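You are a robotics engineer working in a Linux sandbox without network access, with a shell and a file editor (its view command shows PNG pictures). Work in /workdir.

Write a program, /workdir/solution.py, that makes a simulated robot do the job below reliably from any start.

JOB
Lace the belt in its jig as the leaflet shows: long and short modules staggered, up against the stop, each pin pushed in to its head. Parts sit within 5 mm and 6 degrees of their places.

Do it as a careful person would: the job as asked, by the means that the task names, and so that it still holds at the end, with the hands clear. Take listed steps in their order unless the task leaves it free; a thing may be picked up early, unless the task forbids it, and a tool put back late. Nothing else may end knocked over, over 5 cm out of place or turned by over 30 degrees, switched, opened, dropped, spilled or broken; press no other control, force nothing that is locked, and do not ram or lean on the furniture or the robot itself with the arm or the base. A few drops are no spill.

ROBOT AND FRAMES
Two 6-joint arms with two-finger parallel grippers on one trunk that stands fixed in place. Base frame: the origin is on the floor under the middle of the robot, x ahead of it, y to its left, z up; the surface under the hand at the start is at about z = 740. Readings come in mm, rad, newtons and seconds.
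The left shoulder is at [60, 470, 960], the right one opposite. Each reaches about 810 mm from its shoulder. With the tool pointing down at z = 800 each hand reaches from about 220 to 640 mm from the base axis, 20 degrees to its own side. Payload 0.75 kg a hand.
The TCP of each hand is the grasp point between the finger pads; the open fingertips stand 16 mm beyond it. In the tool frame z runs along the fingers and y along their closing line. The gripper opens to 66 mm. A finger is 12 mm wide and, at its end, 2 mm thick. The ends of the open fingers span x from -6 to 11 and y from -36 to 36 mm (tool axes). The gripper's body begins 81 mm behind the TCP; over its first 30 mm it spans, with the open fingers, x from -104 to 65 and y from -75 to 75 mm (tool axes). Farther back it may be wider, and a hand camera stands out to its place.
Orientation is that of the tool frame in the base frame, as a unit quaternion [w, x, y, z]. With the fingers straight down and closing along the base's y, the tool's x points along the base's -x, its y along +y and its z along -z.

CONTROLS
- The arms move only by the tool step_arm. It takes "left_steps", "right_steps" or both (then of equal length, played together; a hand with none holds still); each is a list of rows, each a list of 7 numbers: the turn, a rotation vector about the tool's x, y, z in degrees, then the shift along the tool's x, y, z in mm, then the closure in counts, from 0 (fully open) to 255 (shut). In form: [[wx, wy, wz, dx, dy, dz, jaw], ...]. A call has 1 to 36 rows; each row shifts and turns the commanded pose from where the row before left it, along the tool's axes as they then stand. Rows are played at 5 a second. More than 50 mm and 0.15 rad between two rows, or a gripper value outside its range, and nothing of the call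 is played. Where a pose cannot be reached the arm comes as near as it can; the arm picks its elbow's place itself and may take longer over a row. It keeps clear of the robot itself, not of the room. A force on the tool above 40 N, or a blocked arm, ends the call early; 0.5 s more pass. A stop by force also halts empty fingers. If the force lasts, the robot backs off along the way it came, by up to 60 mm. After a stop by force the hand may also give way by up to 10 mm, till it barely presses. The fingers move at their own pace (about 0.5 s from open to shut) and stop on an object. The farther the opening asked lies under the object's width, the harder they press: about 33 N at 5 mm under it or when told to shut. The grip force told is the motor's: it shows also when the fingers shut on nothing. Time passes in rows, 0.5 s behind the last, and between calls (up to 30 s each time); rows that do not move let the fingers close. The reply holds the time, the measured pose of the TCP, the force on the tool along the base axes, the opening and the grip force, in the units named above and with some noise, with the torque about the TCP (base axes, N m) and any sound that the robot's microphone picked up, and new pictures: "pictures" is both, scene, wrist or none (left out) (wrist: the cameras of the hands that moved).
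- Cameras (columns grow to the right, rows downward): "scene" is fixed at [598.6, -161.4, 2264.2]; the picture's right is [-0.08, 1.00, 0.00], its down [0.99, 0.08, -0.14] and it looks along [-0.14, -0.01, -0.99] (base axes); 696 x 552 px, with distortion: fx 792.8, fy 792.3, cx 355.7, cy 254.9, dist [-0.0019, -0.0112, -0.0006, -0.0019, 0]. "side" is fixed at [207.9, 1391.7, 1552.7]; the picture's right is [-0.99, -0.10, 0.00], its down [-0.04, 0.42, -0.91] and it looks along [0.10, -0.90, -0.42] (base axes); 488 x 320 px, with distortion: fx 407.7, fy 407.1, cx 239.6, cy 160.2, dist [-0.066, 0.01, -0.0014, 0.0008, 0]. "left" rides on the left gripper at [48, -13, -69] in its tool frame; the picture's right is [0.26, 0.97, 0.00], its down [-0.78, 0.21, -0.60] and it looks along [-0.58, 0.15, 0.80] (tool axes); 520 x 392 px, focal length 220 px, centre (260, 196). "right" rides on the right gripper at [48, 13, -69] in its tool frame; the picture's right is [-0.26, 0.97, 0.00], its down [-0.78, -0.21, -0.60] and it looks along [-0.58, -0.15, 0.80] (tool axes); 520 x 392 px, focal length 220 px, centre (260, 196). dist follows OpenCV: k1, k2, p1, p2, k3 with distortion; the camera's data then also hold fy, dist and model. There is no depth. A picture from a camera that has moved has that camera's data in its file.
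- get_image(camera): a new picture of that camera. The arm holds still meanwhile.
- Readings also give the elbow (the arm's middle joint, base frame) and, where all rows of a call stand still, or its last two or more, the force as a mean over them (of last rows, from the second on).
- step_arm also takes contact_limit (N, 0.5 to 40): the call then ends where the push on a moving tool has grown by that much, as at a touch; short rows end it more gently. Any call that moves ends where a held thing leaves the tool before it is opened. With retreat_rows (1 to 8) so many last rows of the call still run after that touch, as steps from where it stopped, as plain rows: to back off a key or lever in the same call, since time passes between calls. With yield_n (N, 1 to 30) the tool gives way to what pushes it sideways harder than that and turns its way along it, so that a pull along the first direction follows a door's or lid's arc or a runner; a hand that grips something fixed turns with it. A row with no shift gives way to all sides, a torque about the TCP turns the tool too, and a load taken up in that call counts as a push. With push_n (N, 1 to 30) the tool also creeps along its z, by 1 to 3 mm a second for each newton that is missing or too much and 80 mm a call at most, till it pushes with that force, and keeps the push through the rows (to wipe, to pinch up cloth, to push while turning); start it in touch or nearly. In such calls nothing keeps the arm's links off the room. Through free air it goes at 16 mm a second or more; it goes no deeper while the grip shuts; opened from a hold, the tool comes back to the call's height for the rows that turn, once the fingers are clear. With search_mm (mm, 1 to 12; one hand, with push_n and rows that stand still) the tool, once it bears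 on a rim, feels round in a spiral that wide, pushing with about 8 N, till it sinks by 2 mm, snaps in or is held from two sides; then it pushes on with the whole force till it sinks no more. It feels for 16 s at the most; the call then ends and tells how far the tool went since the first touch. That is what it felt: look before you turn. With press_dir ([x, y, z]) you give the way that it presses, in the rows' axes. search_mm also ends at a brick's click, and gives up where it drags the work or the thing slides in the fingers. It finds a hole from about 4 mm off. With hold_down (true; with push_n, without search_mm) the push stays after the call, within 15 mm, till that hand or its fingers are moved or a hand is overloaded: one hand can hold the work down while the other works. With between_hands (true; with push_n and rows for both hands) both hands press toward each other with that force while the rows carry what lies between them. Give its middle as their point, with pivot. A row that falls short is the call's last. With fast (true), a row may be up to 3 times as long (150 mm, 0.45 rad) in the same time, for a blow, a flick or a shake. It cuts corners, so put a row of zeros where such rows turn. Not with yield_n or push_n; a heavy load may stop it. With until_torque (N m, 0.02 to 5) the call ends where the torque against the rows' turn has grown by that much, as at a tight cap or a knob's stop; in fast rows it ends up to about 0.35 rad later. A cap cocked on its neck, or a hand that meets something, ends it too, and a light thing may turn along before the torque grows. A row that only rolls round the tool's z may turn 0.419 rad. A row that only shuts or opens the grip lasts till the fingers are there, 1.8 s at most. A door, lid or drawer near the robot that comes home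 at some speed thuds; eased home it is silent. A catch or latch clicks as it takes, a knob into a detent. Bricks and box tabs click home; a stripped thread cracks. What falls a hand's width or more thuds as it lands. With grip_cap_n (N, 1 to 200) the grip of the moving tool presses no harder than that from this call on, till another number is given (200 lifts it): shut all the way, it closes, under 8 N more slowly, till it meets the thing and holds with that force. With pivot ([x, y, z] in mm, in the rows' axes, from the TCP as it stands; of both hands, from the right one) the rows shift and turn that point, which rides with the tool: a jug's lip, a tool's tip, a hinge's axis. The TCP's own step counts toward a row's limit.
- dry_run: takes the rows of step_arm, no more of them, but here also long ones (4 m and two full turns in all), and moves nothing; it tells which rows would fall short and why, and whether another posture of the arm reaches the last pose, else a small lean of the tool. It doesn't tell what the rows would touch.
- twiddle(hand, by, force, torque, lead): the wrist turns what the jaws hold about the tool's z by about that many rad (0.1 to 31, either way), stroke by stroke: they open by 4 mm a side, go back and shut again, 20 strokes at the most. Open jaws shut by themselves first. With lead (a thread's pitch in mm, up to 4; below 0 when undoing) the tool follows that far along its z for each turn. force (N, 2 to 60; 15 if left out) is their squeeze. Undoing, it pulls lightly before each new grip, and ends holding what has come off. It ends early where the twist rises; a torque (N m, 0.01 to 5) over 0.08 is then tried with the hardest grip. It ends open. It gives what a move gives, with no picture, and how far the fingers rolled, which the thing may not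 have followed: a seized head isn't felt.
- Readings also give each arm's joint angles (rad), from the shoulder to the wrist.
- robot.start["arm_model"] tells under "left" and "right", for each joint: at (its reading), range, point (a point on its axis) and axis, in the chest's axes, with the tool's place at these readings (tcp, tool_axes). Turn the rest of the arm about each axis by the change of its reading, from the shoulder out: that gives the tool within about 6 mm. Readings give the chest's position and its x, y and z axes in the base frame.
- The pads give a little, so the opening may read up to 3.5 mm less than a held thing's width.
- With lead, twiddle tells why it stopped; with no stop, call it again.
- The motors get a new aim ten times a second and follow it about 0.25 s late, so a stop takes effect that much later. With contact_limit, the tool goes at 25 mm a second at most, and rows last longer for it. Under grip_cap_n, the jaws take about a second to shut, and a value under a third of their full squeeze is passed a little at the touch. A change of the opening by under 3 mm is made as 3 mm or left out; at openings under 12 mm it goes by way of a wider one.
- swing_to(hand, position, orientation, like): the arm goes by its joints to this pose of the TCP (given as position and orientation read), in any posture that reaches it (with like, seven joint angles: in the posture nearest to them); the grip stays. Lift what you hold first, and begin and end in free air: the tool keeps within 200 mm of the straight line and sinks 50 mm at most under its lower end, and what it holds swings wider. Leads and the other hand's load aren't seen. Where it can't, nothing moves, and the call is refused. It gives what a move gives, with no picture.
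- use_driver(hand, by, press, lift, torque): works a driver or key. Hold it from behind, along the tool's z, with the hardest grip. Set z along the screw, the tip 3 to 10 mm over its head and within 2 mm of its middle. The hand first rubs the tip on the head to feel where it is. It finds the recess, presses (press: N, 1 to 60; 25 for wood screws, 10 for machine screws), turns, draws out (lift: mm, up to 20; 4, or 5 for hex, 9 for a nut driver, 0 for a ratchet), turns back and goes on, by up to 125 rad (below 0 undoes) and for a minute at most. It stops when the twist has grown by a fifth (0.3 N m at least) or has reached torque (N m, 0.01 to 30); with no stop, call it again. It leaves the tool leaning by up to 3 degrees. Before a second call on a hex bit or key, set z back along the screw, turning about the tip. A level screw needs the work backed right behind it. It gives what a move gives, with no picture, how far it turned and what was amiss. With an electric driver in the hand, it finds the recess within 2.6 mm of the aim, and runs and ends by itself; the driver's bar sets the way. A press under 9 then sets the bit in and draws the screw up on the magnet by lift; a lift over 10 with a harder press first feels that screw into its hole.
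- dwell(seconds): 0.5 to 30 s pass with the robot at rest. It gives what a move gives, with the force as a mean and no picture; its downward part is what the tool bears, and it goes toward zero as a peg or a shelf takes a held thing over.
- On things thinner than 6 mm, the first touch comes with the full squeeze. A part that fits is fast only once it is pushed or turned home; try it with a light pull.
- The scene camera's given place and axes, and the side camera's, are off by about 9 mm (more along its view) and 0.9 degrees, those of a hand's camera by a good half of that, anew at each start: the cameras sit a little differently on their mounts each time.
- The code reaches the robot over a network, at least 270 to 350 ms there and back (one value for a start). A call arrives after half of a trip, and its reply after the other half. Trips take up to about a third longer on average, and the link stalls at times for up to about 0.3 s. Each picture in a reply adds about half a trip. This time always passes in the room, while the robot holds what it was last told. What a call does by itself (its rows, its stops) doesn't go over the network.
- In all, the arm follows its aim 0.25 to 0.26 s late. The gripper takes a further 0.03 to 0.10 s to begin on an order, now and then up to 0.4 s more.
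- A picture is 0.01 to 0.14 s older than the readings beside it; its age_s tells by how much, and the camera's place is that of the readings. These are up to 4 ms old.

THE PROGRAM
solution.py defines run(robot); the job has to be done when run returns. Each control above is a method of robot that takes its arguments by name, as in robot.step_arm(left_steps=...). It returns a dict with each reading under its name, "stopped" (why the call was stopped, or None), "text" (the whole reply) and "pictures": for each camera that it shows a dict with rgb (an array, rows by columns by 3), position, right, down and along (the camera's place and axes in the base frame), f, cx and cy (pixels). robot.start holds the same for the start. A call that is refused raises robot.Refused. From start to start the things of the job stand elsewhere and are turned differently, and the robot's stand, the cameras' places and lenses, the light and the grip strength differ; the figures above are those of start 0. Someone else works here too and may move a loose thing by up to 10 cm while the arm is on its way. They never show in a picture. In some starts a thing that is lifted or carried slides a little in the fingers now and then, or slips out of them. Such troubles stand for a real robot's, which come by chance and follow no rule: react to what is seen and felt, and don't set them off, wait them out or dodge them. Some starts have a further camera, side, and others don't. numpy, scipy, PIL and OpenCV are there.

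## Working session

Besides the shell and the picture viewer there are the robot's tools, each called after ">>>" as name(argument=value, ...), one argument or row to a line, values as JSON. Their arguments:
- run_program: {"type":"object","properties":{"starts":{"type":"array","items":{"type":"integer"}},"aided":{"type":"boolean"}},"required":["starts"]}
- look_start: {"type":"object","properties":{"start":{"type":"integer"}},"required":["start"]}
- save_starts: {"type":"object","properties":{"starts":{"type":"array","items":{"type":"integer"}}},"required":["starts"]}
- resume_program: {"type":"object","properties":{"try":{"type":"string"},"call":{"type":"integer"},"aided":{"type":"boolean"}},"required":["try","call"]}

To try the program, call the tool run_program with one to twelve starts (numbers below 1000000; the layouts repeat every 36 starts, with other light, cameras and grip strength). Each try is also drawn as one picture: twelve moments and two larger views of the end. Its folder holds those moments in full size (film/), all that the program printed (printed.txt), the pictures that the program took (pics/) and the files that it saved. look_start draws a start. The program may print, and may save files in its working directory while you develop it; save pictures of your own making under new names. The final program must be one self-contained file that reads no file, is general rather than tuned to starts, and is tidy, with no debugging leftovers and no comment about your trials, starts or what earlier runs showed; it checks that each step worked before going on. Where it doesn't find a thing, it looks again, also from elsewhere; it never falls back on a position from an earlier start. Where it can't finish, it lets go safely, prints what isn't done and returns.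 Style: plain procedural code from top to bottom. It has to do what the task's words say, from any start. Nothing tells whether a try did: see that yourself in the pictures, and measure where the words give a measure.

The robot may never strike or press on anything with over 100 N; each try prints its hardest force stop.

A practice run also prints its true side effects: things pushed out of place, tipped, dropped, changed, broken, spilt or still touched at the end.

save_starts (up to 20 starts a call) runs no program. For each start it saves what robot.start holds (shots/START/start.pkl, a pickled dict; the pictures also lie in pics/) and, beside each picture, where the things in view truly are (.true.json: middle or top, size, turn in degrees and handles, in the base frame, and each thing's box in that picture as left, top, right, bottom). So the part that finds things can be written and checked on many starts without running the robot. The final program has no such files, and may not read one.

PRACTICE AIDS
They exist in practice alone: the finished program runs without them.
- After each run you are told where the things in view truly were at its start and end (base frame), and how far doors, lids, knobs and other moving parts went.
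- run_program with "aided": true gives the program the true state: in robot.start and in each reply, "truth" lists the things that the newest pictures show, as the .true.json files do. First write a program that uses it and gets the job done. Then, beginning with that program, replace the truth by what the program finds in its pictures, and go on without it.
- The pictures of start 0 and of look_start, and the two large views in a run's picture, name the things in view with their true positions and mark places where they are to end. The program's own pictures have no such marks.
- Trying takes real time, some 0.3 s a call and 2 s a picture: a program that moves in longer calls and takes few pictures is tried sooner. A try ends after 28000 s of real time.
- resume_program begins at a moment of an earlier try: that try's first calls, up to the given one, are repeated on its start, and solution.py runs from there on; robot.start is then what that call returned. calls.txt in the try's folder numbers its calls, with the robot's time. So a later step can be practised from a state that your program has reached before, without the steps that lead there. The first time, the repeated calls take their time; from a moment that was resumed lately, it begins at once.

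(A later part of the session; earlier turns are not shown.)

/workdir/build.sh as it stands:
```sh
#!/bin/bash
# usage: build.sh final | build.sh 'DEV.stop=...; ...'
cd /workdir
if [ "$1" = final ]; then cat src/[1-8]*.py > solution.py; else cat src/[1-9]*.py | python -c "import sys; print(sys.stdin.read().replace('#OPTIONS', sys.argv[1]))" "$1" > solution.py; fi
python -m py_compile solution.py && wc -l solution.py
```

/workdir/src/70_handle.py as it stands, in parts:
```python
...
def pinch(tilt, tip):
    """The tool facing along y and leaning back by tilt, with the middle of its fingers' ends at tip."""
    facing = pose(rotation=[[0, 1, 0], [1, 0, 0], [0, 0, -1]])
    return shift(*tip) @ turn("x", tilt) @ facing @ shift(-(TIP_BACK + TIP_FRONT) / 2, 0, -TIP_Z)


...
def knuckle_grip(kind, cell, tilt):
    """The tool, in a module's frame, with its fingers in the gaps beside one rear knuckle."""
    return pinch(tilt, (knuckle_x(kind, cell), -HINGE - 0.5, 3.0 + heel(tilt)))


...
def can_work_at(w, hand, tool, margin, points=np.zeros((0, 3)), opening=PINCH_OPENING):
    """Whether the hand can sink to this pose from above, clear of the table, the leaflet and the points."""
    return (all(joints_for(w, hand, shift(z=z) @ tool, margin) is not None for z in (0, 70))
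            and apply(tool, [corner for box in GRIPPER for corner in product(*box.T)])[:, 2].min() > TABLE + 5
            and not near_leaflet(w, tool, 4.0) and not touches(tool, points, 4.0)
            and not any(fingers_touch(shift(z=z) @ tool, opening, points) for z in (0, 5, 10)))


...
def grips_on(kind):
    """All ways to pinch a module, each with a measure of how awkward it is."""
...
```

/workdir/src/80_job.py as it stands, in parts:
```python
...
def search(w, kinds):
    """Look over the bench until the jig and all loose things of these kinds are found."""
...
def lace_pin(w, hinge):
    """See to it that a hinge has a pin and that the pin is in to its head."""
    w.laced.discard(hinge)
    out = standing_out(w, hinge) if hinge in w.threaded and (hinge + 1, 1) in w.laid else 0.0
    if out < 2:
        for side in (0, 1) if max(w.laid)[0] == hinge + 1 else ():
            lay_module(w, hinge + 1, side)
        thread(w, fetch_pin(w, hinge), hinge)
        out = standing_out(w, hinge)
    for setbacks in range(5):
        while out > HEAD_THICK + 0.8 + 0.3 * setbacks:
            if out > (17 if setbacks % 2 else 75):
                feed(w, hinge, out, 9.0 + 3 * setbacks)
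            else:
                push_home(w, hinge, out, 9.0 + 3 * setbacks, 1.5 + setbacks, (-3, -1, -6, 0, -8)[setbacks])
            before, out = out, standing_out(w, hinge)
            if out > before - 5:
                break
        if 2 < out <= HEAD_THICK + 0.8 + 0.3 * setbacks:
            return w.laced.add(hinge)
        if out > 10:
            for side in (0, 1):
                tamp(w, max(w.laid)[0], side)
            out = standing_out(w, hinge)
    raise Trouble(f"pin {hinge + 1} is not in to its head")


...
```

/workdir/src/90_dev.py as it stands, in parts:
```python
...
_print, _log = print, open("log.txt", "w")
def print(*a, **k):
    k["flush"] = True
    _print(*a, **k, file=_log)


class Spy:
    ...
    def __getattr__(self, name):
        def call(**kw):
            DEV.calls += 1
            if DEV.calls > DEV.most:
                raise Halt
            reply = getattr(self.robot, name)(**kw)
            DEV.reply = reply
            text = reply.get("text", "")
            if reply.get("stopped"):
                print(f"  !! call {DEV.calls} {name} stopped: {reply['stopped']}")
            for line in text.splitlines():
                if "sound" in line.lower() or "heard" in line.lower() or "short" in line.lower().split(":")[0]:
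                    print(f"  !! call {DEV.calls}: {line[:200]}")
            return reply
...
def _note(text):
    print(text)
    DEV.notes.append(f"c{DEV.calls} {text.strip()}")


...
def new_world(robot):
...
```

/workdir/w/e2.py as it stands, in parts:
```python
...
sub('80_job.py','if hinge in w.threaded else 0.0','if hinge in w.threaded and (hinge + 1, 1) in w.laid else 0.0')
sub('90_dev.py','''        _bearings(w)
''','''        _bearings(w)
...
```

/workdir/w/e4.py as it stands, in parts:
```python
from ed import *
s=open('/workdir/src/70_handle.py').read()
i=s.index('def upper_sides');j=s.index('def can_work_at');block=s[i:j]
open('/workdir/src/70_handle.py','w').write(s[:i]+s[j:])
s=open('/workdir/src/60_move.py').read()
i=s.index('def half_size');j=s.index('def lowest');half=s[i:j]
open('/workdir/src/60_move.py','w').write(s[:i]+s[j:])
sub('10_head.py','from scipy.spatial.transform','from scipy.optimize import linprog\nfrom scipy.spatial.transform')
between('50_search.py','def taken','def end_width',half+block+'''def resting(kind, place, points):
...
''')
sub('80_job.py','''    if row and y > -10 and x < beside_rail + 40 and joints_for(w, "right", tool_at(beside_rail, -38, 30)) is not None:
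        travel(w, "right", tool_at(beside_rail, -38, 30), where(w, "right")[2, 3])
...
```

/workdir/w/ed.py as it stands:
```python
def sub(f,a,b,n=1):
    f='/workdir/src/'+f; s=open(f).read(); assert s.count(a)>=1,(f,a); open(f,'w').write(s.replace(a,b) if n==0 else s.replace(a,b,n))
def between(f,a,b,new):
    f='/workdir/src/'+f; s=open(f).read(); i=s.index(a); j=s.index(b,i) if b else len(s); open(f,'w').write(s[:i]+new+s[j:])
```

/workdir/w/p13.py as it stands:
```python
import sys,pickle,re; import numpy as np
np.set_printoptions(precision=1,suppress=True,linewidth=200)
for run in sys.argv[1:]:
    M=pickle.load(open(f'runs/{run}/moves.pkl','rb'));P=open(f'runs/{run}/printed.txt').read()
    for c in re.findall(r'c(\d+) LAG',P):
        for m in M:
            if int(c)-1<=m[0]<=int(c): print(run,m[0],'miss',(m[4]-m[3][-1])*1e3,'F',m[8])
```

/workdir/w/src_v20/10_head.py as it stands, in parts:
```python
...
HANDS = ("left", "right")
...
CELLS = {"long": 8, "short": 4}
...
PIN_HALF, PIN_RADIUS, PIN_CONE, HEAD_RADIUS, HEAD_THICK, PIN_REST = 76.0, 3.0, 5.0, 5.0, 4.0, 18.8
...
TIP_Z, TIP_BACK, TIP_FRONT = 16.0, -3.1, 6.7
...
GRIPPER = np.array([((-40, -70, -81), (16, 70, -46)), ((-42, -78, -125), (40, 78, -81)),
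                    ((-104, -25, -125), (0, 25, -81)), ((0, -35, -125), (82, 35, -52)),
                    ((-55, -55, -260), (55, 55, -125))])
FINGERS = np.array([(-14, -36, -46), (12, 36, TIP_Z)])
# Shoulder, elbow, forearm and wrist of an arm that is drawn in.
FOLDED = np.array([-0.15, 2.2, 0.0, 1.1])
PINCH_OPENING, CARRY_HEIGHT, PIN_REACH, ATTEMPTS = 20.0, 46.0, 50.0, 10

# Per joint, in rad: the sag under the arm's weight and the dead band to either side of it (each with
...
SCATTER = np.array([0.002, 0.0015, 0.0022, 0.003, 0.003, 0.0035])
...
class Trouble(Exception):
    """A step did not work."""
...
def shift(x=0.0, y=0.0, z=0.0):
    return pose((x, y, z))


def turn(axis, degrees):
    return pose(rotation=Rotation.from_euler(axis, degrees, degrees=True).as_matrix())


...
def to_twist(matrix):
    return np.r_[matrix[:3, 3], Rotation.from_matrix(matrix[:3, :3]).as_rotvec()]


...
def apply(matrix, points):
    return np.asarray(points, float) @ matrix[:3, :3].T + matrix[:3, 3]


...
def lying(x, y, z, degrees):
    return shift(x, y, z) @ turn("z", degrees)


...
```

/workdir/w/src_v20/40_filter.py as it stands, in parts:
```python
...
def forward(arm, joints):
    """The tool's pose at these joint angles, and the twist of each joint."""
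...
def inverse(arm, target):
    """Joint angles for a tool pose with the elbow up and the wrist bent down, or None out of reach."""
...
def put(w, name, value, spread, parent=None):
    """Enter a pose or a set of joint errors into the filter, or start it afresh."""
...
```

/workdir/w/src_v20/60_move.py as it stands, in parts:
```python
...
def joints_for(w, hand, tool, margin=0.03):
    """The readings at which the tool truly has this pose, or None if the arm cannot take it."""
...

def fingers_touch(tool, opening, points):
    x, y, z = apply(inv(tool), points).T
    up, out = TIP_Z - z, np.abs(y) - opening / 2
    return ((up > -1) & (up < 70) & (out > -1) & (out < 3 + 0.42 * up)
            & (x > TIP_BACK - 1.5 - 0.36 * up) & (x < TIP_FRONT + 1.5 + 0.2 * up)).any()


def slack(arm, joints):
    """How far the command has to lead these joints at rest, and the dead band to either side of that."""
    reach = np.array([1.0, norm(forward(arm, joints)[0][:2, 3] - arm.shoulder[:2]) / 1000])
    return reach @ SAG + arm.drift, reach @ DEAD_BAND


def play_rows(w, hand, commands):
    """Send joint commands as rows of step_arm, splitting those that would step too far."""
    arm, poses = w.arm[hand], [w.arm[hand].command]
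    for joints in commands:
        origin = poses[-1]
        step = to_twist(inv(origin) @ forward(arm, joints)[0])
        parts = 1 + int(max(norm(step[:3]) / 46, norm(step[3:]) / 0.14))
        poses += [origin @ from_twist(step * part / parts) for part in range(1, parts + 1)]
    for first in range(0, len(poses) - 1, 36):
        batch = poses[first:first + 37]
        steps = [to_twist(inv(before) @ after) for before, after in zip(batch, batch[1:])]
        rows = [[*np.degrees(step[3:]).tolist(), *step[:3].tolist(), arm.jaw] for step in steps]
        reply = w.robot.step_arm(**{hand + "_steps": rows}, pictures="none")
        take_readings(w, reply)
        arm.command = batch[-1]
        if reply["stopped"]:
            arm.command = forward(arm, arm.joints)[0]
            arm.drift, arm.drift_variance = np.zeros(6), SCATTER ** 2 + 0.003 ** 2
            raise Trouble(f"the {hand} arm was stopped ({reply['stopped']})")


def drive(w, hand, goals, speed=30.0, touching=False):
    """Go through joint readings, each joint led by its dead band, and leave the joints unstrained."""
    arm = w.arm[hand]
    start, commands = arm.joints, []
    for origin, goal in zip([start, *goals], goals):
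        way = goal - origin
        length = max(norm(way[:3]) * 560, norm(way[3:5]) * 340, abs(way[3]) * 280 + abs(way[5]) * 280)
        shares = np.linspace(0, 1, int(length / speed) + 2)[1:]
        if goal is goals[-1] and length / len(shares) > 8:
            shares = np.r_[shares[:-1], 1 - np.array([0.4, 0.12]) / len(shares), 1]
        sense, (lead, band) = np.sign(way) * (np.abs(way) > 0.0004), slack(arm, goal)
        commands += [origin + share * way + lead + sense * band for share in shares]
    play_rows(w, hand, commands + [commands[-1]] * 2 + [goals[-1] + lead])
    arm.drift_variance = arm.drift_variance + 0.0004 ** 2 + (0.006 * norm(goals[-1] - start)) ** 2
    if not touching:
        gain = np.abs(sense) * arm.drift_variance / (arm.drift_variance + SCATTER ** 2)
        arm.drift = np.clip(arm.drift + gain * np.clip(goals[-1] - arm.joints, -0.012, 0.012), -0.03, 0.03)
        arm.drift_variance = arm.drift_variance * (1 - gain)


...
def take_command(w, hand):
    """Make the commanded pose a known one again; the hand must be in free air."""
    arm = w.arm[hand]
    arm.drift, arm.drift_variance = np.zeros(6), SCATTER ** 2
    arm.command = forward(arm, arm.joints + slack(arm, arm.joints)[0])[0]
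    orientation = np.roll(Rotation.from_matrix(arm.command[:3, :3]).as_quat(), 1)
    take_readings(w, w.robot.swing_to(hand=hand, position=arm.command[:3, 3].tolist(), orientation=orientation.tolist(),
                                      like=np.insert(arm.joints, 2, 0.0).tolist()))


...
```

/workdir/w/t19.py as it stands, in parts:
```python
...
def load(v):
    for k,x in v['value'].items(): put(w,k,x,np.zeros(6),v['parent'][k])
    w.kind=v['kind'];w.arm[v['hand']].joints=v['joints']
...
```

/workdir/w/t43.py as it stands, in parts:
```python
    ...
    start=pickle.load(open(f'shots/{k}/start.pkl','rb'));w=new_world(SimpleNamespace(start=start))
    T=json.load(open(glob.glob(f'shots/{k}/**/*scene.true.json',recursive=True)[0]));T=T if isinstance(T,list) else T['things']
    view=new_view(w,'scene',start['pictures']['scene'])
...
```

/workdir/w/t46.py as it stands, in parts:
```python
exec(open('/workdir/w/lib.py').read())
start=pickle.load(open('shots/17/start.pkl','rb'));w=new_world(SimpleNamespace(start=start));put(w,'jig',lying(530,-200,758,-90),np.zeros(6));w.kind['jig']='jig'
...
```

```bash
cd /workdir && cat > w/extra2.py <<'EOF'
import re
def probe(w):
    out = []
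    def rows_for(hand, poses):
        poses = [w.arm[hand].command] + poses
        steps = [to_twist(inv(a) @ b) for a, b in zip(poses, poses[1:])]
        return [[*np.degrees(s[3:]).tolist(), *s[:3].tolist(), 180] for s in steps]
    first = True
    for hand, y, z, facing, tilt in [("right", y, z, f, t) for y in (100, -100, -300) for z in (745, 775, 820, 880) for f, t in ((0, 10), (0, 0), (0, 30), (180, 10), (110, 10), (-70, 10))] + [("left", y, 745, f, t) for y in (100, 300) for f, t in ((0, 10), (180, 10), (70, 10))]:
        poses = [lying(x, y, z, facing - 90) @ pinch(tilt, (0, 0, 0)) for x in range(330, 120, -6)]
        try:
            r = w.robot.dry_run(**{hand + "_steps": rows_for(hand, poses)})
        except w.robot.Refused as e:
            _print("refused", e); continue
        if first:
            _print(r["text"][:700]); first = False
        out.append((hand, y, z, facing, tilt, r["text"]))
    pickle.dump(out, open("probe.pkl", "wb"))
    raise Halt
def get_bearings(w):
    probe(w)
EOF
./build.sh "$(cat w/extra2.py)"
```

```text
1961 solution.py
```

>>> run_program(
  starts=[23],
  aided=true,
)

```text
start 23: the program ran to its end; ended at 32 s after 80 calls; force stops 0; side effects: none; picture: runs/040_start23/film.png
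truly, at the start (base frame, mm): long belt module middle [255.0, 103.0, 747.0], turned -90.0 degrees; short belt module middle [261.0, -41.0, 747.0], turned -99.0 degrees; long belt module middle [261.0, -141.0, 747.0], turned -75.0 degrees; short belt module middle [352.0, 156.0, 747.0], turned -20.0 degrees; hinge pin middle [289.0, -585.0, 759.0], turned -93.0 degrees; long belt module middle [378.0, -36.0, 747.0], turned 73.0 degrees; short belt module middle [367.0, -181.0, 747.0], turned -118.0 degrees; hinge pin middle [327.0, -586.0, 759.0], turned -93.0 degrees; long belt module middle [522.0, 156.0, 747.0], turned -37.0 degrees; short belt module middle [465.0, -35.0, 747.0], turned -93.0 degrees; hinge pin middle [365.0, -588.0, 759.0], turned -93.0 degrees; long belt module middle [488.0, -131.0, 747.0], turned -139.0 degrees; short belt module middle [596.0, -72.0, 747.0], turned 91.0 degrees; hinge pin middle [403.0, -590.0, 759.0], turned -93.0 degrees; belt leaflet middle [675.0, -391.0, 873.0], turned -95.0 degrees; pin rest middle [345.0, -584.0, 750.0], turned -93.0 degrees
truly, at the end (base frame, mm): long belt module middle [255.0, 103.0, 747.0], turned -90.0 degrees; short belt module middle [261.0, -41.0, 747.0], turned -99.0 degrees; long belt module middle [261.0, -141.0, 747.0], turned -75.0 degrees; short belt module middle [352.0, 156.0, 747.0], turned -20.0 degrees; hinge pin middle [289.0, -585.0, 759.0], turned -93.0 degrees; long belt module middle [378.0, -36.0, 747.0], turned 73.0 degrees; short belt module middle [367.0, -181.0, 747.0], turned -118.0 degrees; hinge pin middle [327.0, -586.0, 759.0], turned -93.0 degrees; long belt module middle [522.0, 156.0, 747.0], turned -37.0 degrees; short belt module middle [465.0, -35.0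, 747.0], turned -93.0 degrees; hinge pin middle [365.0, -588.0, 759.0], turned -93.0 degrees; long belt module middle [488.0, -131.0, 747.0], turned -139.0 degrees; short belt module middle [596.0, -72.0, 747.0], turned 91.0 degrees; hinge pin middle [403.0, -590.0, 759.0], turned -93.0 degrees; belt leaflet middle [675.0, -391.0, 873.0], turned -95.0 degrees; pin rest middle [345.0, -584.0, 750.0], turned -93.0 degrees
right hand would fall short: row 1, 2, 3, 4, 5, 6, 7, 8, 9, 10, 11, 12, 13, 14, 15, 16, 17, 18, 19, 20, 21, 22, 23, 24, 25, 26, 27, 28, 29, 30, 31, 32, 33, 34, 35 (row 1: the arm would meet the other arm; short by 135.0 mm and 0.96 rad; no clear posture reaches the last pose from here)
NOTES
  0
OUTS {}
END calls 80 pics 0 real 34s cpu 1s laid 0 laced 0 zero [ 0.  0.  0.  0.  0.  0.] [ 0.  0.  0.  0.  0.  0.]
```

```bash
cd /workdir && cat > w/p14.py <<'EOF'
import pickle,re,sys
for hand,y,z,f,t,text in pickle.load(open(f'runs/{sys.argv[1]}/probe.pkl','rb')):
    m=re.search(r'row ([\d, ]+) \((.*)',text)
    if m:
        rows=[int(r) for r in m.group(1).split(',')]
        print(hand[0],y,z,f,t,'x',330-6*(rows[0]-1),len(rows),m.group(2)[:62].replace('the arm would meet','M'))
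    else: print(hand[0],y,z,f,t,text[:30])
EOF
python w/p14.py 040_start23
```

```text
r 100 745 0 10 x 330 35 row 1: M the other arm; short by 135.0 mm and
r 100 745 0 0 x 330 35 row 1: M the other arm; short by 124.0 mm and
r 100 745 0 30 x 330 35 row 1: M the robot's body; short by 50.0 mm a
r 100 745 180 10 x 330 35 row 1: joint 2 at its end (1 is at the shoulder); short by 73.
r 100 745 110 10 x 330 22 row 1: joint 2 at its end (1 is at the shoulder); short by 10.
r 100 745 -70 10 x 330 35 row 1: M the other arm; short by 169.0 mm and
r 100 775 0 10 x 330 35 row 1: M the other arm; short by 154.0 mm and
r 100 775 0 0 x 330 35 row 1: M the other arm; short by 131.0 mm and
r 100 775 0 30 x 330 35 row 1: M the other arm; short by 179.0 mm and
r 100 775 180 10 x 330 35 row 1: M the other arm; short by 107.0 mm and
r 100 775 110 10 x 330 35 row 1: M the other arm; short by 86.0 mm and 
r 100 775 -70 10 x 330 35 row 1: M the other arm; short by 168.0 mm and
r 100 820 0 10 x 330 35 row 1: M the other arm; short by 165.0 mm and
r 100 820 0 0 x 330 35 row 1: M the other arm; short by 147.0 mm and
r 100 820 0 30 x 330 35 row 1: M the other arm; short by 191.0 mm and
r 100 820 180 10 x 330 35 row 1: M the other arm; short by 129.0 mm and
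r 100 820 110 10 x 330 35 row 1: M the other arm; short by 104.0 mm and
r 100 820 -70 10 x 330 35 row 1: M the other arm; short by 176.0 mm and
r 100 880 0 10 x 330 35 row 1: M the other arm; short by 164.0 mm and
r 100 880 0 0 x 330 35 row 1: M the other arm; short by 151.0 mm and
r 100 880 0 30 x 330 35 row 1: M the other arm; short by 181.0 mm and
r 100 880 180 10 x 330 35 row 1: M the other arm; short by 128.0 mm and
r 100 880 110 10 x 330 35 row 1: M the other arm; short by 122.0 mm and
r 100 880 -70 10 x 330 35 row 1: M the other arm; short by 173.0 mm and
r -100 745 0 10 x 294 29 row 7: M the robot's body; short by 5.0 mm an
r -100 745 0 0 x 198 13 row 23: M the robot's body; short by 9.0 mm a
r -100 745 0 30 x 330 35 row 1: M the robot's body; short by 34.0 mm a
r -100 745 180 10 x 186 11 row 25: M the robot's body; short by 6.0 mm a
r -100 745 110 10 x 240 20 row 16: M the robot's body; short by 7.0 mm a
r -100 745 -70 10 x 252 22 row 14: M the robot's body; short by 8.0 mm a
r -100 775 0 10 x 210 15 row 21: M the robot's body; short by 7.0 mm a
r -100 775 0 0 x 198 13 row 23: M the robot's body; short by 6.0 mm a
r -100 775 0 30 x 330 35 row 1: M the robot's body; short by 13.0 mm a
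r -100 775 180 10 x 180 10 row 26: M the robot's body; short by 9.0 mm a
r -100 775 110 10 x 228 18 row 18: M the robot's body; short by 7.0 mm a
r -100 775 -70 10 x 240 20 row 16: M the robot's body; short by 6.0 mm a
r -100 820 0 10 x 186 11 row 25: M the robot's body; short by 5.0 mm a
r -100 820 0 0 x 180 10 row 26: M the robot's body; short by 7.0 mm a
r -100 820 0 30 x 198 13 row 23: M the robot's body; short by 4.0 mm a
r -100 820 180 10 x 180 10 row 26: M the robot's body; short by 6.0 mm a
r -100 820 110 10 x 210 15 row 21: M the robot's body; short by 8.0 mm a
r -100 820 -70 10 x 216 16 row 20: M the robot's body; short by 4.0 mm a
r -100 880 0 10 every row is in reach
r -100 880 0 0 every row is in reach
r -100 880 0 30 every row is in reach
r -100 880 180 10 every row is in reach
r -100 880 110 10 every row is in reach
r -100 880 -70 10 every row is in reach
r -300 745 0 10 x 294 29 row 7: M the robot's body; short by 5.0 mm an
r -300 745 0 0 x 198 13 row 23: M the robot's body; short by 9.0 mm a
r -300 745 0 30 x 330 35 row 1: M the robot's body; short by 30.0 mm a
r -300 745 180 10 x 186 11 row 25: M the robot's body; short by 6.0 mm a
r -300 745 110 10 x 240 20 row 16: M the robot's body; short by 7.0 mm a
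r -300 745 -70 10 x 252 22 row 14: M the robot's body; short by 7.0 mm a
r -300 775 0 10 x 210 15 row 21: M the robot's body; short by 7.0 mm a
r -300 775 0 0 x 198 13 row 23: M the robot's body; short by 6.0 mm a
r -300 775 0 30 x 330 35 row 1: M the robot's body; short by 11.0 mm a
r -300 775 180 10 x 180 10 row 26: M the robot's body; short by 8.0 mm a
r -300 775 110 10 x 228 18 row 18: M the robot's body; short by 7.0 mm a
r -300 775 -70 10 x 240 20 row 16: M the robot's body; short by 6.0 mm a
r -300 820 0 10 x 186 11 row 25: M the robot's body; short by 5.0 mm a
r -300 820 0 0 x 180 10 row 26: M the robot's body; short by 7.0 mm a
r -300 820 0 30 x 198 13 row 23: M the robot's body; short by 4.0 mm a
r -300 820 180 10 x 180 10 row 26: M the robot's body; short by 6.0 mm a
r -300 820 110 10 x 210 15 row 21: M the robot's body; short by 8.0 mm a
r -300 820 -70 10 x 216 16 row 20: M the robot's body; short by 4.0 mm a
r -300 880 0 10 every row is in reach
r -300 880 0 0 every row is in reach
r -300 880 0 30 every row is in reach
r -300 880 180 10 every row is in reach
r -300 880 110 10 every row is in reach
r -300 880 -70 10 every row is in reach
l 100 745 0 10 x 294 29 row 7: M the robot's body; short by 5.0 mm an
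l 100 745 180 10 x 186 11 row 25: M the robot's body; short by 6.0 mm a
l 100 745 70 10 x 252 22 row 14: M the robot's body; short by 8.0 mm a
l 300 745 0 10 x 294 29 row 7: M the robot's body; short by 5.0 mm an
l 300 745 180 10 x 186 11 row 25: M the robot's body; short by 7.0 mm a
l 300 745 70 10 x 252 22 row 14: M the robot's body; short by 8.0 mm a
```

```bash
cd /workdir/w && python - <<'EOF'
from ed import *
sub('10_head.py','''FINGERS = np.array([(-14, -36, -46), (12, 36, TIP_Z)])
''','''FINGERS = np.array([(-14, -36, -46), (12, 36, TIP_Z)])
HULL = np.array([point for box in (FINGERS, *GRIPPER[:3]) for point in product(*np.linspace(*box, 3).T)])
# The robot keeps its grippers out of the space behind this x and under this z, where its own body is.
BODY_FRONT, BODY_TOP = 178.0, 845.0
''')
sub('60_move.py','''def fingers_touch(''','''def room_to_body(arm, joints):
    x, _, z = apply(forward(arm, joints)[0], HULL).T
    return np.maximum(x - BODY_FRONT, z - BODY_TOP).min()


def fingers_touch(''')
sub('60_move.py','''        arm.command = batch[-1]
        if reply["stopped"]:
            arm.command = forward(arm, arm.joints)[0]
            arm.drift, arm.drift_variance = np.zeros(6), SCATTER ** 2 + 0.003 ** 2
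            raise Trouble(f"the {hand} arm was stopped ({reply['stopped']})")
''','''        arm.command = batch[-1]
        if reply["stopped"] or "out of reach" in reply["text"]:
            arm.drift, arm.drift_variance = np.zeros(6), SCATTER ** 2 + 0.005 ** 2
            arm.command = forward(arm, arm.joints + (0 if reply["stopped"] else slack(arm, arm.joints)[0]))[0]
            if reply["stopped"] or norm((arm.command - batch[-1])[:3]) > 25:
                raise Trouble(f"the {hand} arm was stopped ({reply['stopped'] or 'out of reach'})")
''')
sub('70_handle.py','''    """Whether the hand can sink to this pose from above, clear of the table, the leaflet and the points."""
    return (all(joints_for(w, hand, shift(z=z) @ tool, margin) is not None for z in (0, 70))
''','''    """Whether the hand can sink to this pose from above, clear of robot, table, leaflet and the points."""
    joints = joints_for(w, hand, tool, margin)
    return (joints is not None and joints_for(w, hand, shift(z=70) @ tool, margin) is not None
            and room_to_body(w.arm[hand], joints) > 100 * margin + 2
''')
sub('90_dev.py','''                if "sound" in line.lower() or''','''                if "out of reach" in line:
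                    _note(f"  SHORT {line[line.find('row'):][:100]}")
                if "sound" in line.lower() or''')
EOF
cd /workdir && cat > w/t48.py <<'EOF'
exec(open('/workdir/w/lib.py').read())
import re
start=pickle.load(open('shots/23/start.pkl','rb'));w=new_world(SimpleNamespace(start=start));put(w,'jig',lying(530,-250,758,-90),np.zeros(6));w.kind['jig']='jig'
for hand,y,z,f,t,text in pickle.load(open('runs/040_start23/probe.pkl','rb')):
    m=re.search(r'row ([\d, ]+) \(row \d+: the arm would meet the robot.s body; short by (\d+)',text)
    if m and y==-300:
        x=330-6*(int(m.group(1).split(',')[0])-1)+int(m.group(2))
        tool=lying(x,y,z,f-90)@pinch(t,(0,0,0)); print(z,f,t,x,round(room_to_body(w.arm[hand],inverse(w.arm[hand],tool)),1),end=' | ')
print()
# how many modules can be taken directly, with and without the body
for front in (0,178):
    BODY_FRONT=front;n=0;tot=0
    for k in range(36):
        T=json.load(open(glob.glob(f'shots/{k}/**/*scene.true.json',recursive=True)[0]));T=T if isinstance(T,list) else T['things']
        for t in T:
            if 'module' in t['name']:
                kind=t['name'].split()[0];place=lying(*t['centre'][:2],740,t['yaw']);g=knuckle_grip(kind,CELLS[kind]//2,10);tot+=1
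                n+=any(can_work_at(w,'right',place@turn('z',h)@g,0.06) for h in (0,180))
    print(front,n,tot)
for kind in CELLS:
    G=grips_on(kind)
    for y in (-150,0,100,250):
        row=[]
        for yaw in range(-90,90,30):
            best=0
            for x in range(270,195,-10):
                if any(can_work_at(w,hand,lying(x,y,740,yaw+h)@g,0.02) for c,g in G for hand in HANDS for h in (0,180)): best=x
                else: break
            row.append(best)
        print(kind,y,row)
EOF
python w/t48.py; python - <<'EOF'
import pickle,glob,numpy as np
for r in sorted(glob.glob('/workdir/runs/038*')+glob.glob('/workdir/runs/029*')):
    M=pickle.load(open(r+'/moves.pkl','rb'));d=np.array([np.abs(m[4]-m[3][-1]).max() for m in M if not m[6]])
    print(r[-11:],np.sort(d)[-5:].round(3))
EOF
```

```text
745 0 10 299 -1.2 | 745 0 0 207 -12.8 | 745 0 30 360 19.9 | 745 180 10 192 2.2 | 745 110 10 247 2.1 | 745 -70 10 259 -12.1 | 775 0 10 217 -12.9 | 775 0 0 204 -8.0 | 775 0 30 341 0.9 | 775 180 10 188 -0.0 | 775 110 10 235 -6.5 | 775 -70 10 246 -15.5 | 820 0 10 191 -2.6 | 820 0 0 187 -6.8 | 820 0 30 202 -5.2 | 820 180 10 186 -2.0 | 820 110 10 218 2.7 | 820 -70 10 220 2.8 | 
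0 151 360
178 140 360
long -150 [200, 200, 200, 200, 200, 200]
long 0 [200, 200, 200, 200, 200, 200]
long 100 [200, 200, 200, 200, 200, 200]
long 250 [200, 200, 200, 200, 200, 200]
short -150 [200, 200, 200, 200, 200, 200]
short 0 [200, 200, 200, 200, 200, 200]
short 100 [200, 200, 200, 200, 200, 200]
short 250 [200, 200, 200, 200, 200, 200]
29_start110 [0.018 0.019 0.021 0.024 0.026]
029_start13 [0.014 0.015 0.016 0.016 0.016]
029_start15 [0.011 0.011 0.011 0.012 0.012]
029_start16 [0.015 0.016 0.017 0.019 0.019]
029_start17 [0.013 0.013 0.013 0.015 0.015]
029_start18 [0.012 0.012 0.012 0.012 0.025]
038_start20 [0.013 0.013 0.017 0.017 0.017]
038_start21 [0.016 0.022 0.027 0.027 0.037]
038_start23 [0.833 0.906 0.988 1.049 1.86 ]
038_start24 [0.015 0.015 0.018 0.019 0.02 ]
038_start25 [0.014 0.015 0.016 0.017 0.02 ]
038_start26 [0.016 0.017 0.018 0.018 0.021]
```

```bash
cd /workdir/w && python - <<'EOF'
from ed import *
between('60_move.py','''        if reply["stopped"] or "out of reach"''','def drive(','''        if reply["stopped"]:
            arm.command = forward(arm, arm.joints)[0]
            arm.drift, arm.drift_variance = np.zeros(6), SCATTER ** 2 + 0.003 ** 2
            raise Trouble(f"the {hand} arm was stopped ({reply['stopped']})")
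        if "out of reach" in reply["text"]:
            take_command(w, hand)
            raise Trouble(f"the {hand} arm fell short of a pose")


''')
sub('60_move.py','''    """Make the commanded pose a known one again; the hand must be in free air."""''','''    """Make the commanded pose a known one again, where the arm stands."""''')
EOF
cd /workdir && grep -c "" runs/038_start25/log.txt; grep -n -B6 -A6 "LAG" runs/038_start25/log.txt runs/038_start26/log.txt | cut -c1-190 | grep -v width; python w/p13.py 038_start25 038_start26
```

```text
293
runs/038_start25/log.txt-257-  look 164 c656 r check_load/thread pin 1 in jig [ 162.9 -156.1   29.9    0.1   -1.9   -0.3] hand [-17.    0.   -2.1] o=4.6 | p1=100 jig=96 s3=86 l2=55
runs/038_start25/log.txt-258-  look 165 c658 r check_load/thread pin 1 in jig [ 157.6 -155.2    6.9    0.    -1.7   -0.1] hand [-16.7   0.   -2.2] o=4.6 | p1=100 jig=95 s3=90
runs/038_start25/log.txt-259-  look 166 c663 r check_load/thread pin 1 in jig [ 151.7 -156.4    7.2    0.    -2.1    0.2] hand [-16.5   0.   -2.2] o=4.6 | p1=100 jig=96 s3=87 l2=52
runs/038_start25/log.txt-260-  look 167 c666 r thread/lace_pin pin 1 in jig [ 132.1 -156.4    6.6    0.    -1.3   -0.2] hand [-16.5   0.   -2.2] o=4.6 | jig=96 s3=93 s5=88 l2=91
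runs/038_start25/log.txt-261-  look 168 c672 r standing_out/g  o=40.7 | jig=50 s3=88 l2=91 s5=88 l5=98 l4=96 l3=91
runs/038_start25/log.txt-262-  out 3 105.2
runs/038_start25/log.txt:263:  LAG 51.8 to go
runs/038_start25/log.txt-264-  look 169 c686 r standing_out/g  o=40.7 | jig=91 s3=100 l2=98 s5=97 l5=100 l4=98 l3=96
runs/038_start25/log.txt-265-  out 3 98.6
runs/038_start25/log.txt-266-  look 170 c702 r standing_out/g  o=40.7 | jig=89 s3=89 l2=91 s5=95 l5=100 l4=96 l3=92
runs/038_start25/log.txt-267-  out 3 42.6
runs/038_start25/log.txt-268-  look 171 c716 r standing_out/g  o=39.9 | jig=85 s3=90 l2=95 s5=94 l5=100 l4=97 l3=92
runs/038_start25/log.txt-269-  out 3 3.4
--
runs/038_start26/log.txt-207-  look 122 c473 r check_load/take pin 3 in jig [ 378.4 -110.8   44.1    0.2   -0.    19.8] hand [-17.4   0.   -1. ] o=4.6 | p3=100
runs/038_start26/log.txt-208-  look 123 c475 r check_load/thread pin 3 in jig [ 162.5 -120.6   30.     0.1   -1.6   -0.2] hand [-17.2   0.   -1.1] o=4.6 | p3=100 jig=97 s5=56 l2=94
runs/038_start26/log.txt-209-  look 124 c477 r check_load/thread pin 3 in jig [ 158.5 -119.8    7.    -0.    -1.5   -0.2] hand [-17.1   0.   -1. ] o=4.6 | p3=100 jig=95 l2=96
runs/038_start26/log.txt-210-  look 125 c484 r check_load/thread pin 3 in jig [ 153.3 -118.2    6.7   -1.    -2.5   -0.3] hand [-17.   0.  -1.] o=4.6 | p3=100 jig=96 s5=52 l2=96
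runs/038_start26/log.txt-211-  look 126 c491 r check_load/thread pin 3 in jig [ 152.7 -119.     6.9   -1.9   -2.5    0. ] hand [-17.   -0.   -0.9] o=4.6 | p3=100 jig=96 s5=54 l2=92
runs/038_start26/log.txt-212-  look 127 c498 r check_load/thread pin 3 in jig [ 152.4 -118.8    7.2   -3.3   -2.2   -0.1] hand [-17.   -0.   -0.8] o=4.6 | p3=100 jig=98 s5=56 l2=94
runs/038_start26/log.txt:213:  LAG 14.7 to go
runs/038_start26/log.txt-214-  look 128 c501 r check_load/thread pin 3 in jig [ 154.6 -116.     7.5    0.3   -1.6   -0.2] hand [-16.7  -0.   -0.7] o=4.6 | p3=100 jig=96 s5=51 l2=93
runs/038_start26/log.txt-215-  look 129 c506 r check_load/thread pin 3 in jig [ 151.  -118.7    5.9   -1.6   -1.7   -0.1] hand [-16.7  -0.   -0.5] o=4.6 | p3=100 jig=96 s5!43 l2=89
runs/038_start26/log.txt-216-  look 130 c509 r thread/lace_pin pin 3 in jig [ 131.7 -118.8    4.7    0.    -1.3    0.6] hand [-16.8   0.   -0.6] o=4.6 | p3=100 jig=98 s5=65 l2=76 l4=60
runs/038_start26/log.txt-217-  look 131 c515 r standing_out/g  o=40.6 | jig=92 s5=89 l2=99 l4=94 s2=88 l3=93
runs/038_start26/log.txt-218-  out 2 105.4
runs/038_start26/log.txt-219-  look 132 c531 r standing_out/g  o=40.6 | jig=93 s5=82 l2=99 l4=98 s2=88 l3=97
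038_start25 680 miss [-9.5 -0.1 -3.  -2.9 11.5 -1.8] F [-1.3, -0.6, -0.8]
038_start25 681 miss [-34.    3.4   2.4 -11.7   8.8  -6. ] F [-1.5, -8.6, -0.5]
038_start26 499 miss [-9.6  3.5 -9.2 -9.2 -0.7  2.7] F [-1.1, -3.2, -0.8]
```

```bash
cd /workdir && ./build.sh 'DEV.shown=10'
```

```text
1956 solution.py
```

>>> run_program(
  starts=[23,27,28,31,34,35],
  aided=true,
)

```text
start 23: the program ran to its end; ended at 1643 s after 687 calls; force stops 0; side effects: none; picture: runs/041_start23/film.png
truly, at the start (base frame, mm): long belt module middle [255.0, 103.0, 747.0], turned -90.0 degrees; short belt module middle [261.0, -41.0, 747.0], turned -99.0 degrees; long belt module middle [261.0, -141.0, 747.0], turned -75.0 degrees; short belt module middle [352.0, 156.0, 747.0], turned -20.0 degrees; hinge pin middle [289.0, -585.0, 759.0], turned -93.0 degrees; long belt module middle [378.0, -36.0, 747.0], turned 73.0 degrees; short belt module middle [367.0, -181.0, 747.0], turned -118.0 degrees; hinge pin middle [327.0, -586.0, 759.0], turned -93.0 degrees; long belt module middle [522.0, 156.0, 747.0], turned -37.0 degrees; short belt module middle [465.0, -35.0, 747.0], turned -93.0 degrees; hinge pin middle [365.0, -588.0, 759.0], turned -93.0 degrees; long belt module middle [488.0, -131.0, 747.0], turned -139.0 degrees; short belt module middle [596.0, -72.0, 747.0], turned 91.0 degrees; hinge pin middle [403.0, -590.0, 759.0], turned -93.0 degrees; belt leaflet middle [675.0, -391.0, 873.0], turned -95.0 degrees; pin rest middle [345.0, -584.0, 750.0], turned -93.0 degrees
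truly, at the end (base frame, mm): long belt module middle [429.0, -299.0, 765.0], turned 90.0 degrees; short belt module middle [466.0, -274.0, 765.0], turned 90.0 degrees; long belt module middle [504.0, -299.0, 765.0], turned 90.0 degrees; short belt module middle [353.0, -374.0, 765.0], turned -89.0 degrees; hinge pin middle [373.0, -326.0, 764.0], turned -90.0 degrees; long belt module middle [391.0, -349.0, 765.0], turned 90.0 degrees; short belt module middle [504.0, -374.0, 765.0], turned 90.0 degrees; hinge pin middle [410.0, -327.0, 764.0], turned -90.0 degrees; long belt module middle [354.0, -299.0, 765.0], turned -90.0 degrees; short belt module middle [429.0, -374.0, 765.0], turned -90.0 degrees; hinge pin middle [448.0, -326.0, 764.0], turned -90.0 degrees; long belt module middle [466.0, -349.0, 765.0], turned 90.0 degrees; short belt module middle [391.0, -274.0, 765.0], turned 90.0 degrees; hinge pin middle [485.0, -326.0, 764.0], turned -90.0 degrees; pin rest middle [349.0, -584.0, 750.0], turned -93.0 degrees; belt leaflet middle [675.0, -391.0, 873.0], turned -95.0 degrees
NOTES
  c103 MISHAP long 5 lies otherwise than expected
  c115 MISHAP SLIP [None, 'long 2'] z [783]
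  2
OUTS {0: [105.2, 51.6, 3.8, 4.8, 3.8], 1: [106.4, 51.4, 3.8, 3.8], 2: [105.0, 49.8, 3.8, 4.4], 3: [105.4, 48.4, 3.6, 3.8]}
END calls 687 pics 173 real 1332s cpu 75s laid 10 laced 4 zero [ -3.6  -3.7   3.3  13.4  20.  -19.6] [-15.3  -5.7   0.4  40.3  26.  -16.6]

start 27: the program ran to its end; ended at 1805 s after 741 calls; force stops 0; side effects: none; picture: runs/041_start27/film.png
truly, at the start (base frame, mm): long belt module middle [247.0, 182.0, 747.0], turned -89.0 degrees; short belt module middle [252.0, 52.0, 747.0], turned -70.0 degrees; long belt module middle [298.0, -56.0, 747.0], turned 35.0 degrees; short belt module middle [357.0, 279.0, 747.0], turned 9.0 degrees; hinge pin middle [468.0, -481.0, 759.0], turned -97.0 degrees; long belt module middle [383.0, 103.0, 747.0], turned -101.0 degrees; short belt module middle [404.0, -76.0, 747.0], turned -28.0 degrees; hinge pin middle [505.0, -486.0, 759.0], turned -97.0 degrees; long belt module middle [509.0, 193.0, 747.0], turned -3.0 degrees; short belt module middle [505.0, 77.0, 747.0], turned -124.0 degrees; hinge pin middle [543.0, -491.0, 759.0], turned -97.0 degrees; long belt module middle [495.0, -34.0, 747.0], turned -100.0 degrees; short belt module middle [619.0, 111.0, 747.0], turned -128.0 degrees; hinge pin middle [581.0, -495.0, 759.0], turned -97.0 degrees
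truly, at the end (base frame, mm): long belt module middle [391.0, -249.0, 765.0], turned -90.0 degrees; short belt module middle [466.0, -174.0, 765.0], turned 90.0 degrees; long belt module middle [504.0, -199.0, 765.0], turned -90.0 degrees; short belt module middle [354.0, -274.0, 765.0], turned -90.0 degrees; hinge pin middle [485.0, -226.0, 764.0], turned -90.0 degrees; long belt module middle [429.0, -199.0, 765.0], turned -90.0 degrees; short belt module middle [504.0, -274.0, 765.0], turned 90.0 degrees; hinge pin middle [448.0, -227.0, 764.0], turned -90.0 degrees; long belt module middle [354.0, -199.0, 765.0], turned -90.0 degrees; short belt module middle [429.0, -274.0, 765.0], turned -90.0 degrees; hinge pin middle [410.0, -227.0, 764.0], turned -90.0 degrees; long belt module middle [466.0, -249.0, 765.0], turned -90.0 degrees; short belt module middle [391.0, -174.0, 765.0], turned -90.0 degrees; hinge pin middle [373.0, -226.0, 764.0], turned -90.0 degrees; pin rest middle [523.0, -485.0, 750.0], turned -97.0 degrees
NOTES
  0
OUTS {0: [107.8, 51.4, 3.6, 4.8, 3.6], 1: [105.6, 49.8, 3.6, 4.4], 2: [106.2, 54.6, 3.6, 4.4], 3: [104.8, 50.0, 3.6, 3.8]}
END calls 741 pics 180 real 1339s cpu 82s laid 10 laced 4 zero [ 0.7  3.6 -7.9 17.3 10.3 -0.3] [  7.2  -4.2   8.7 -23.6   4.4  -0.9]

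start 28: the program ran to its end; ended at 1834 s after 752 calls; force stops 0; side effects: none; picture: runs/041_start28/film.png
truly, at the start (base frame, mm): long belt module middle [279.0, 278.0, 747.0], turned 77.0 degrees; short belt module middle [290.0, 129.0, 747.0], turned -98.0 degrees; long belt module middle [261.0, 16.0, 747.0], turned -77.0 degrees; short belt module middle [385.0, 265.0, 747.0], turned -119.0 degrees; hinge pin middle [283.0, -409.0, 759.0], turned -114.0 degrees; long belt module middle [378.0, 111.0, 747.0], turned -67.0 degrees; short belt module middle [359.0, -13.0, 747.0], turned 6.0 degrees; hinge pin middle [318.0, -425.0, 759.0], turned -114.0 degrees; long belt module middle [609.0, 231.0, 747.0], turned -136.0 degrees; short belt module middle [478.0, 145.0, 747.0], turned -105.0 degrees; hinge pin middle [353.0, -440.0, 759.0], turned -114.0 degrees; long belt module middle [488.0, 5.0, 747.0], turned 56.0 degrees; short belt module middle [601.0, 112.0, 747.0], turned -78.0 degrees; hinge pin middle [388.0, -455.0, 759.0], turned -114.0 degrees; belt leaflet middle [691.0, -281.0, 873.0], turned -81.0 degrees; pin rest middle [336.0, -429.0, 750.0], turned -114.0 degrees
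truly, at the end (base frame, mm): long belt module middle [391.0, -199.0, 765.0], turned -90.0 degrees; short belt module middle [466.0, -124.0, 765.0], turned 90.0 degrees; long belt module middle [504.0, -149.0, 765.0], turned 90.0 degrees; short belt module middle [353.0, -224.0, 765.0], turned 92.0 degrees; hinge pin middle [371.0, -176.0, 764.0], turned -89.0 degrees; long belt module middle [429.0, -149.0, 765.0], turned -90.0 degrees; short belt module middle [504.0, -224.0, 765.0], turned -90.0 degrees; hinge pin middle [409.0, -177.0, 764.0], turned -90.0 degrees; long belt module middle [352.0, -149.0, 765.0], turned 90.0 degrees; short belt module middle [428.0, -224.0, 765.0], turned -90.0 degrees; hinge pin middle [447.0, -178.0, 764.0], turned -90.0 degrees; long belt module middle [466.0, -199.0, 765.0], turned 90.0 degrees; short belt module middle [390.0, -124.0, 765.0], turned -90.0 degrees; hinge pin middle [485.0, -177.0, 764.0], turned -90.0 degrees; pin rest middle [342.0, -431.0, 750.0], turned -114.0 degrees; belt leaflet middle [691.0, -281.0, 873.0], turned -81.0 degrees
NOTES
  c235 MISHAP long 1 lies otherwise than expected
  1
OUTS {0: [103.6, 49.0, 3.8, 3.8], 1: [105.2, 49.8, 3.6, 4.4], 2: [104.6, 49.2, 3.6, 4.2], 3: [109.4, 52.0, 3.6, 3.8]}
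END calls 752 pics 187 real 1321s cpu 70s laid 10 laced 4 zero [ -7.7  -1.1  -0.5  44.5 -14.3 -33.7] [-10.9   2.9  -5.4  -1.3  33.8  -6.1]

start 31: the program ran to its end; ended at 1951 s after 806 calls; force stops 0; side effects: none; picture: runs/041_start31/film.png
truly, at the start (base frame, mm): long belt module middle [261.0, 224.0, 747.0], turned -69.0 degrees; short belt module middle [380.0, 160.0, 747.0], turned -109.0 degrees; long belt module middle [277.0, 16.0, 747.0], turned -111.0 degrees; short belt module middle [367.0, 270.0, 747.0], turned -120.0 degrees; hinge pin middle [277.0, -470.0, 759.0], turned -71.0 degrees; long belt module middle [421.0, 59.0, 747.0], turned 3.0 degrees; short belt module middle [412.0, -39.0, 747.0], turned -136.0 degrees; hinge pin middle [313.0, -458.0, 759.0], turned -71.0 degrees; long belt module middle [590.0, 269.0, 747.0], turned -127.0 degrees; short belt module middle [481.0, 167.0, 747.0], turned -136.0 degrees; hinge pin middle [349.0, -446.0, 759.0], turned -71.0 degrees; long belt module middle [516.0, 23.0, 747.0], turned 93.0 degrees; short belt module middle [632.0, 118.0, 747.0], turned 152.0 degrees; hinge pin middle [385.0, -434.0, 759.0], turned -71.0 degrees
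truly, at the end (base frame, mm): long belt module middle [391.0, -199.0, 765.0], turned -90.0 degrees; short belt module middle [467.0, -124.0, 765.0], turned 90.0 degrees; long belt module middle [504.0, -149.0, 765.0], turned 90.0 degrees; short belt module middle [391.0, -124.0, 765.0], turned 90.0 degrees; hinge pin middle [372.0, -176.0, 764.0], turned -90.0 degrees; long belt module middle [467.0, -199.0, 765.0], turned -90.0 degrees; short belt module middle [504.0, -224.0, 765.0], turned -90.0 degrees; hinge pin middle [410.0, -177.0, 764.0], turned -90.0 degrees; long belt module middle [353.0, -149.0, 765.0], turned -90.0 degrees; short belt module middle [429.0, -224.0, 765.0], turned 90.0 degrees; hinge pin middle [448.0, -177.0, 764.0], turned -90.0 degrees; long belt module middle [429.0, -149.0, 765.0], turned 90.0 degrees; short belt module middle [354.0, -224.0, 765.0], turned 91.0 degrees; hinge pin middle [485.0, -177.0, 764.0], turned -90.0 degrees; pin rest middle [332.0, -448.0, 750.0], turned -72.0 degrees
NOTES
  c24 MISHAP long 1 lies otherwise than expected
  c302 MISHAP SLIP [None, 'long 5'] z [783]
  2
OUTS {0: [105.0, 49.2, 4.0, 4.2], 1: [105.6, 52.2, 3.8, 4.4], 2: [106.8, 50.8, 4.0, 4.6], 3: [106.6, 49.6, 4.0, 4.2]}
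END calls 806 pics 196 real 1401s cpu 70s laid 10 laced 4 zero [  6.9   1.8  -3.3  -1.1 -23.   -2.8] [  2.8  -0.8   1.9 -22.5   0.8 -35. ]

start 34: the program ran to its end; ended at 1748 s after 732 calls; force stops 0; side effects: none; picture: runs/041_start34/film.png
truly, at the start (base frame, mm): long belt module middle [322.0, 200.0, 747.0], turned -107.0 degrees; short belt module middle [325.0, 62.0, 747.0], turned -100.0 degrees; long belt module middle [306.0, -43.0, 747.0], turned -76.0 degrees; short belt module middle [444.0, 221.0, 747.0], turned 160.0 degrees; hinge pin middle [483.0, -623.0, 759.0], turned -63.0 degrees; long belt module middle [426.0, 61.0, 747.0], turned -86.0 degrees; short belt module middle [447.0, -57.0, 747.0], turned -109.0 degrees; hinge pin middle [517.0, -605.0, 759.0], turned -63.0 degrees; long belt module middle [575.0, 209.0, 747.0], turned 18.0 degrees; short belt module middle [517.0, 94.0, 747.0], turned -94.0 degrees; hinge pin middle [551.0, -588.0, 759.0], turned -63.0 degrees; long belt module middle [559.0, -56.0, 747.0], turned 50.0 degrees; short belt module middle [601.0, 121.0, 747.0], turned -70.0 degrees; hinge pin middle [585.0, -571.0, 759.0], turned -63.0 degrees
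truly, at the end (base frame, mm): long belt module middle [441.0, -249.0, 765.0], turned 91.0 degrees; short belt module middle [516.0, -174.0, 765.0], turned 90.0 degrees; long belt module middle [554.0, -200.0, 765.0], turned 90.0 degrees; short belt module middle [441.0, -174.0, 765.0], turned 90.0 degrees; hinge pin middle [460.0, -226.0, 764.0], turned -90.0 degrees; long belt module middle [516.0, -249.0, 765.0], turned -90.0 degrees; short belt module middle [554.0, -274.0, 765.0], turned -90.0 degrees; hinge pin middle [498.0, -227.0, 764.0], turned -90.0 degrees; long belt module middle [402.0, -199.0, 765.0], turned -90.0 degrees; short belt module middle [479.0, -274.0, 765.0], turned -90.0 degrees; hinge pin middle [535.0, -227.0, 764.0], turned -90.0 degrees; long belt module middle [479.0, -199.0, 765.0], turned 90.0 degrees; short belt module middle [402.0, -274.0, 765.0], turned -89.0 degrees; hinge pin middle [421.0, -226.0, 764.0], turned -90.0 degrees; pin rest middle [530.0, -595.0, 750.0], turned -63.0 degrees
NOTES
  0
OUTS {0: [105.0, 51.6, 3.6, 4.2], 1: [104.6, 50.0, 3.4, 4.2], 2: [105.0, 50.8, 3.8, 4.8, 3.6], 3: [104.6, 49.0, 3.6, 3.6]}
END calls 732 pics 185 real 1309s cpu 74s laid 10 laced 4 zero [ 11.7   2.6  -3.  -30.9  31.7 -41.7] [-1.4 -6.7  9.9  1.4 32.2 -0.1]

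start 35: the program ran to its end; ended at 1495 s after 638 calls; force stops 0; side effects: none; picture: runs/041_start35/film.png
truly, at the start (base frame, mm): long belt module middle [311.0, 88.0, 747.0], turned 131.0 degrees; short belt module middle [271.0, -35.0, 747.0], turned -95.0 degrees; long belt module middle [268.0, -145.0, 747.0], turned -83.0 degrees; short belt module middle [448.0, 187.0, 747.0], turned -4.0 degrees; hinge pin middle [304.0, -589.0, 759.0], turned -111.0 degrees; long belt module middle [364.0, -42.0, 747.0], turned -93.0 degrees; short belt module middle [349.0, -164.0, 747.0], turned 115.0 degrees; hinge pin middle [339.0, -603.0, 759.0], turned -111.0 degrees; long belt module middle [560.0, 23.0, 747.0], turned -84.0 degrees; short belt module middle [469.0, 13.0, 747.0], turned -116.0 degrees; hinge pin middle [375.0, -617.0, 759.0], turned -111.0 degrees; long belt module middle [477.0, -148.0, 747.0], turned 89.0 degrees; short belt module middle [564.0, -138.0, 747.0], turned -96.0 degrees; hinge pin middle [410.0, -630.0, 759.0], turned -111.0 degrees
truly, at the end (base frame, mm): long belt module middle [391.0, -349.0, 765.0], turned 90.0 degrees; short belt module middle [467.0, -274.0, 765.0], turned 90.0 degrees; long belt module middle [504.0, -299.0, 765.0], turned 90.0 degrees; short belt module middle [354.0, -374.0, 765.0], turned -89.0 degrees; hinge pin middle [372.0, -326.0, 764.0], turned -90.0 degrees; long belt module middle [467.0, -349.0, 765.0], turned 90.0 degrees; short belt module middle [504.0, -374.0, 765.0], turned -90.0 degrees; hinge pin middle [410.0, -327.0, 764.0], turned -90.0 degrees; long belt module middle [354.0, -299.0, 765.0], turned -90.0 degrees; short belt module middle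 [391.0, -274.0, 765.0], turned -90.0 degrees; hinge pin middle [448.0, -326.0, 764.0], turned -90.0 degrees; long belt module middle [429.0, -299.0, 765.0], turned -90.0 degrees; short belt module middle [429.0, -374.0, 765.0], turned -90.0 degrees; hinge pin middle [485.0, -326.0, 764.0], turned -90.0 degrees; pin rest middle [359.0, -607.0, 750.0], turned -111.0 degrees; belt leaflet middle [752.0, -314.0, 873.0], turned -93.0 degrees
NOTES
  0
OUTS {0: [106.0, 53.2, 3.8, 4.0], 1: [105.6, 49.8, 3.8, 3.8], 2: [105.0, 51.4, 3.8, 4.2], 3: [105.8, 49.6, 3.8, 3.8]}
END calls 638 pics 156 real 1091s cpu 57s laid 10 laced 4 zero [-5.3 -7.   9.8 39.  -0.6 21.9] [ -7.5 -24.   37.9  32.7 -13.2 -13.1]
```

```bash
cd /workdir/w && python - <<'EOF'
from ed import *
f='80_job.py'
sub(f,'''    for setbacks in range(5):
        while out > HEAD_THICK + 0.8 + 0.3 * setbacks:
''','''    for setbacks in range(5):
        home = HEAD_THICK + 0.5 + 0.3 * setbacks
        while out > home:
''')
sub(f,'if 2 < out <= HEAD_THICK + 0.8 + 0.3 * setbacks:','if 2 < out <= home:')
EOF
cd /workdir && rm -rf w/src_v21 && cp -r src w/src_v21 && ./build.sh 'DEV.shown=8' && grep -c SHORT runs/041*/log.txt; df -h /workdir | tail -1
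```

```text
1957 solution.py
runs/041_start23/log.txt:0
runs/041_start27/log.txt:0
runs/041_start28/log.txt:0
runs/041_start31/log.txt:0
runs/041_start34/log.txt:0
runs/041_start35/log.txt:0
/dev/vda        252G  4.7G   77G   6% /
```

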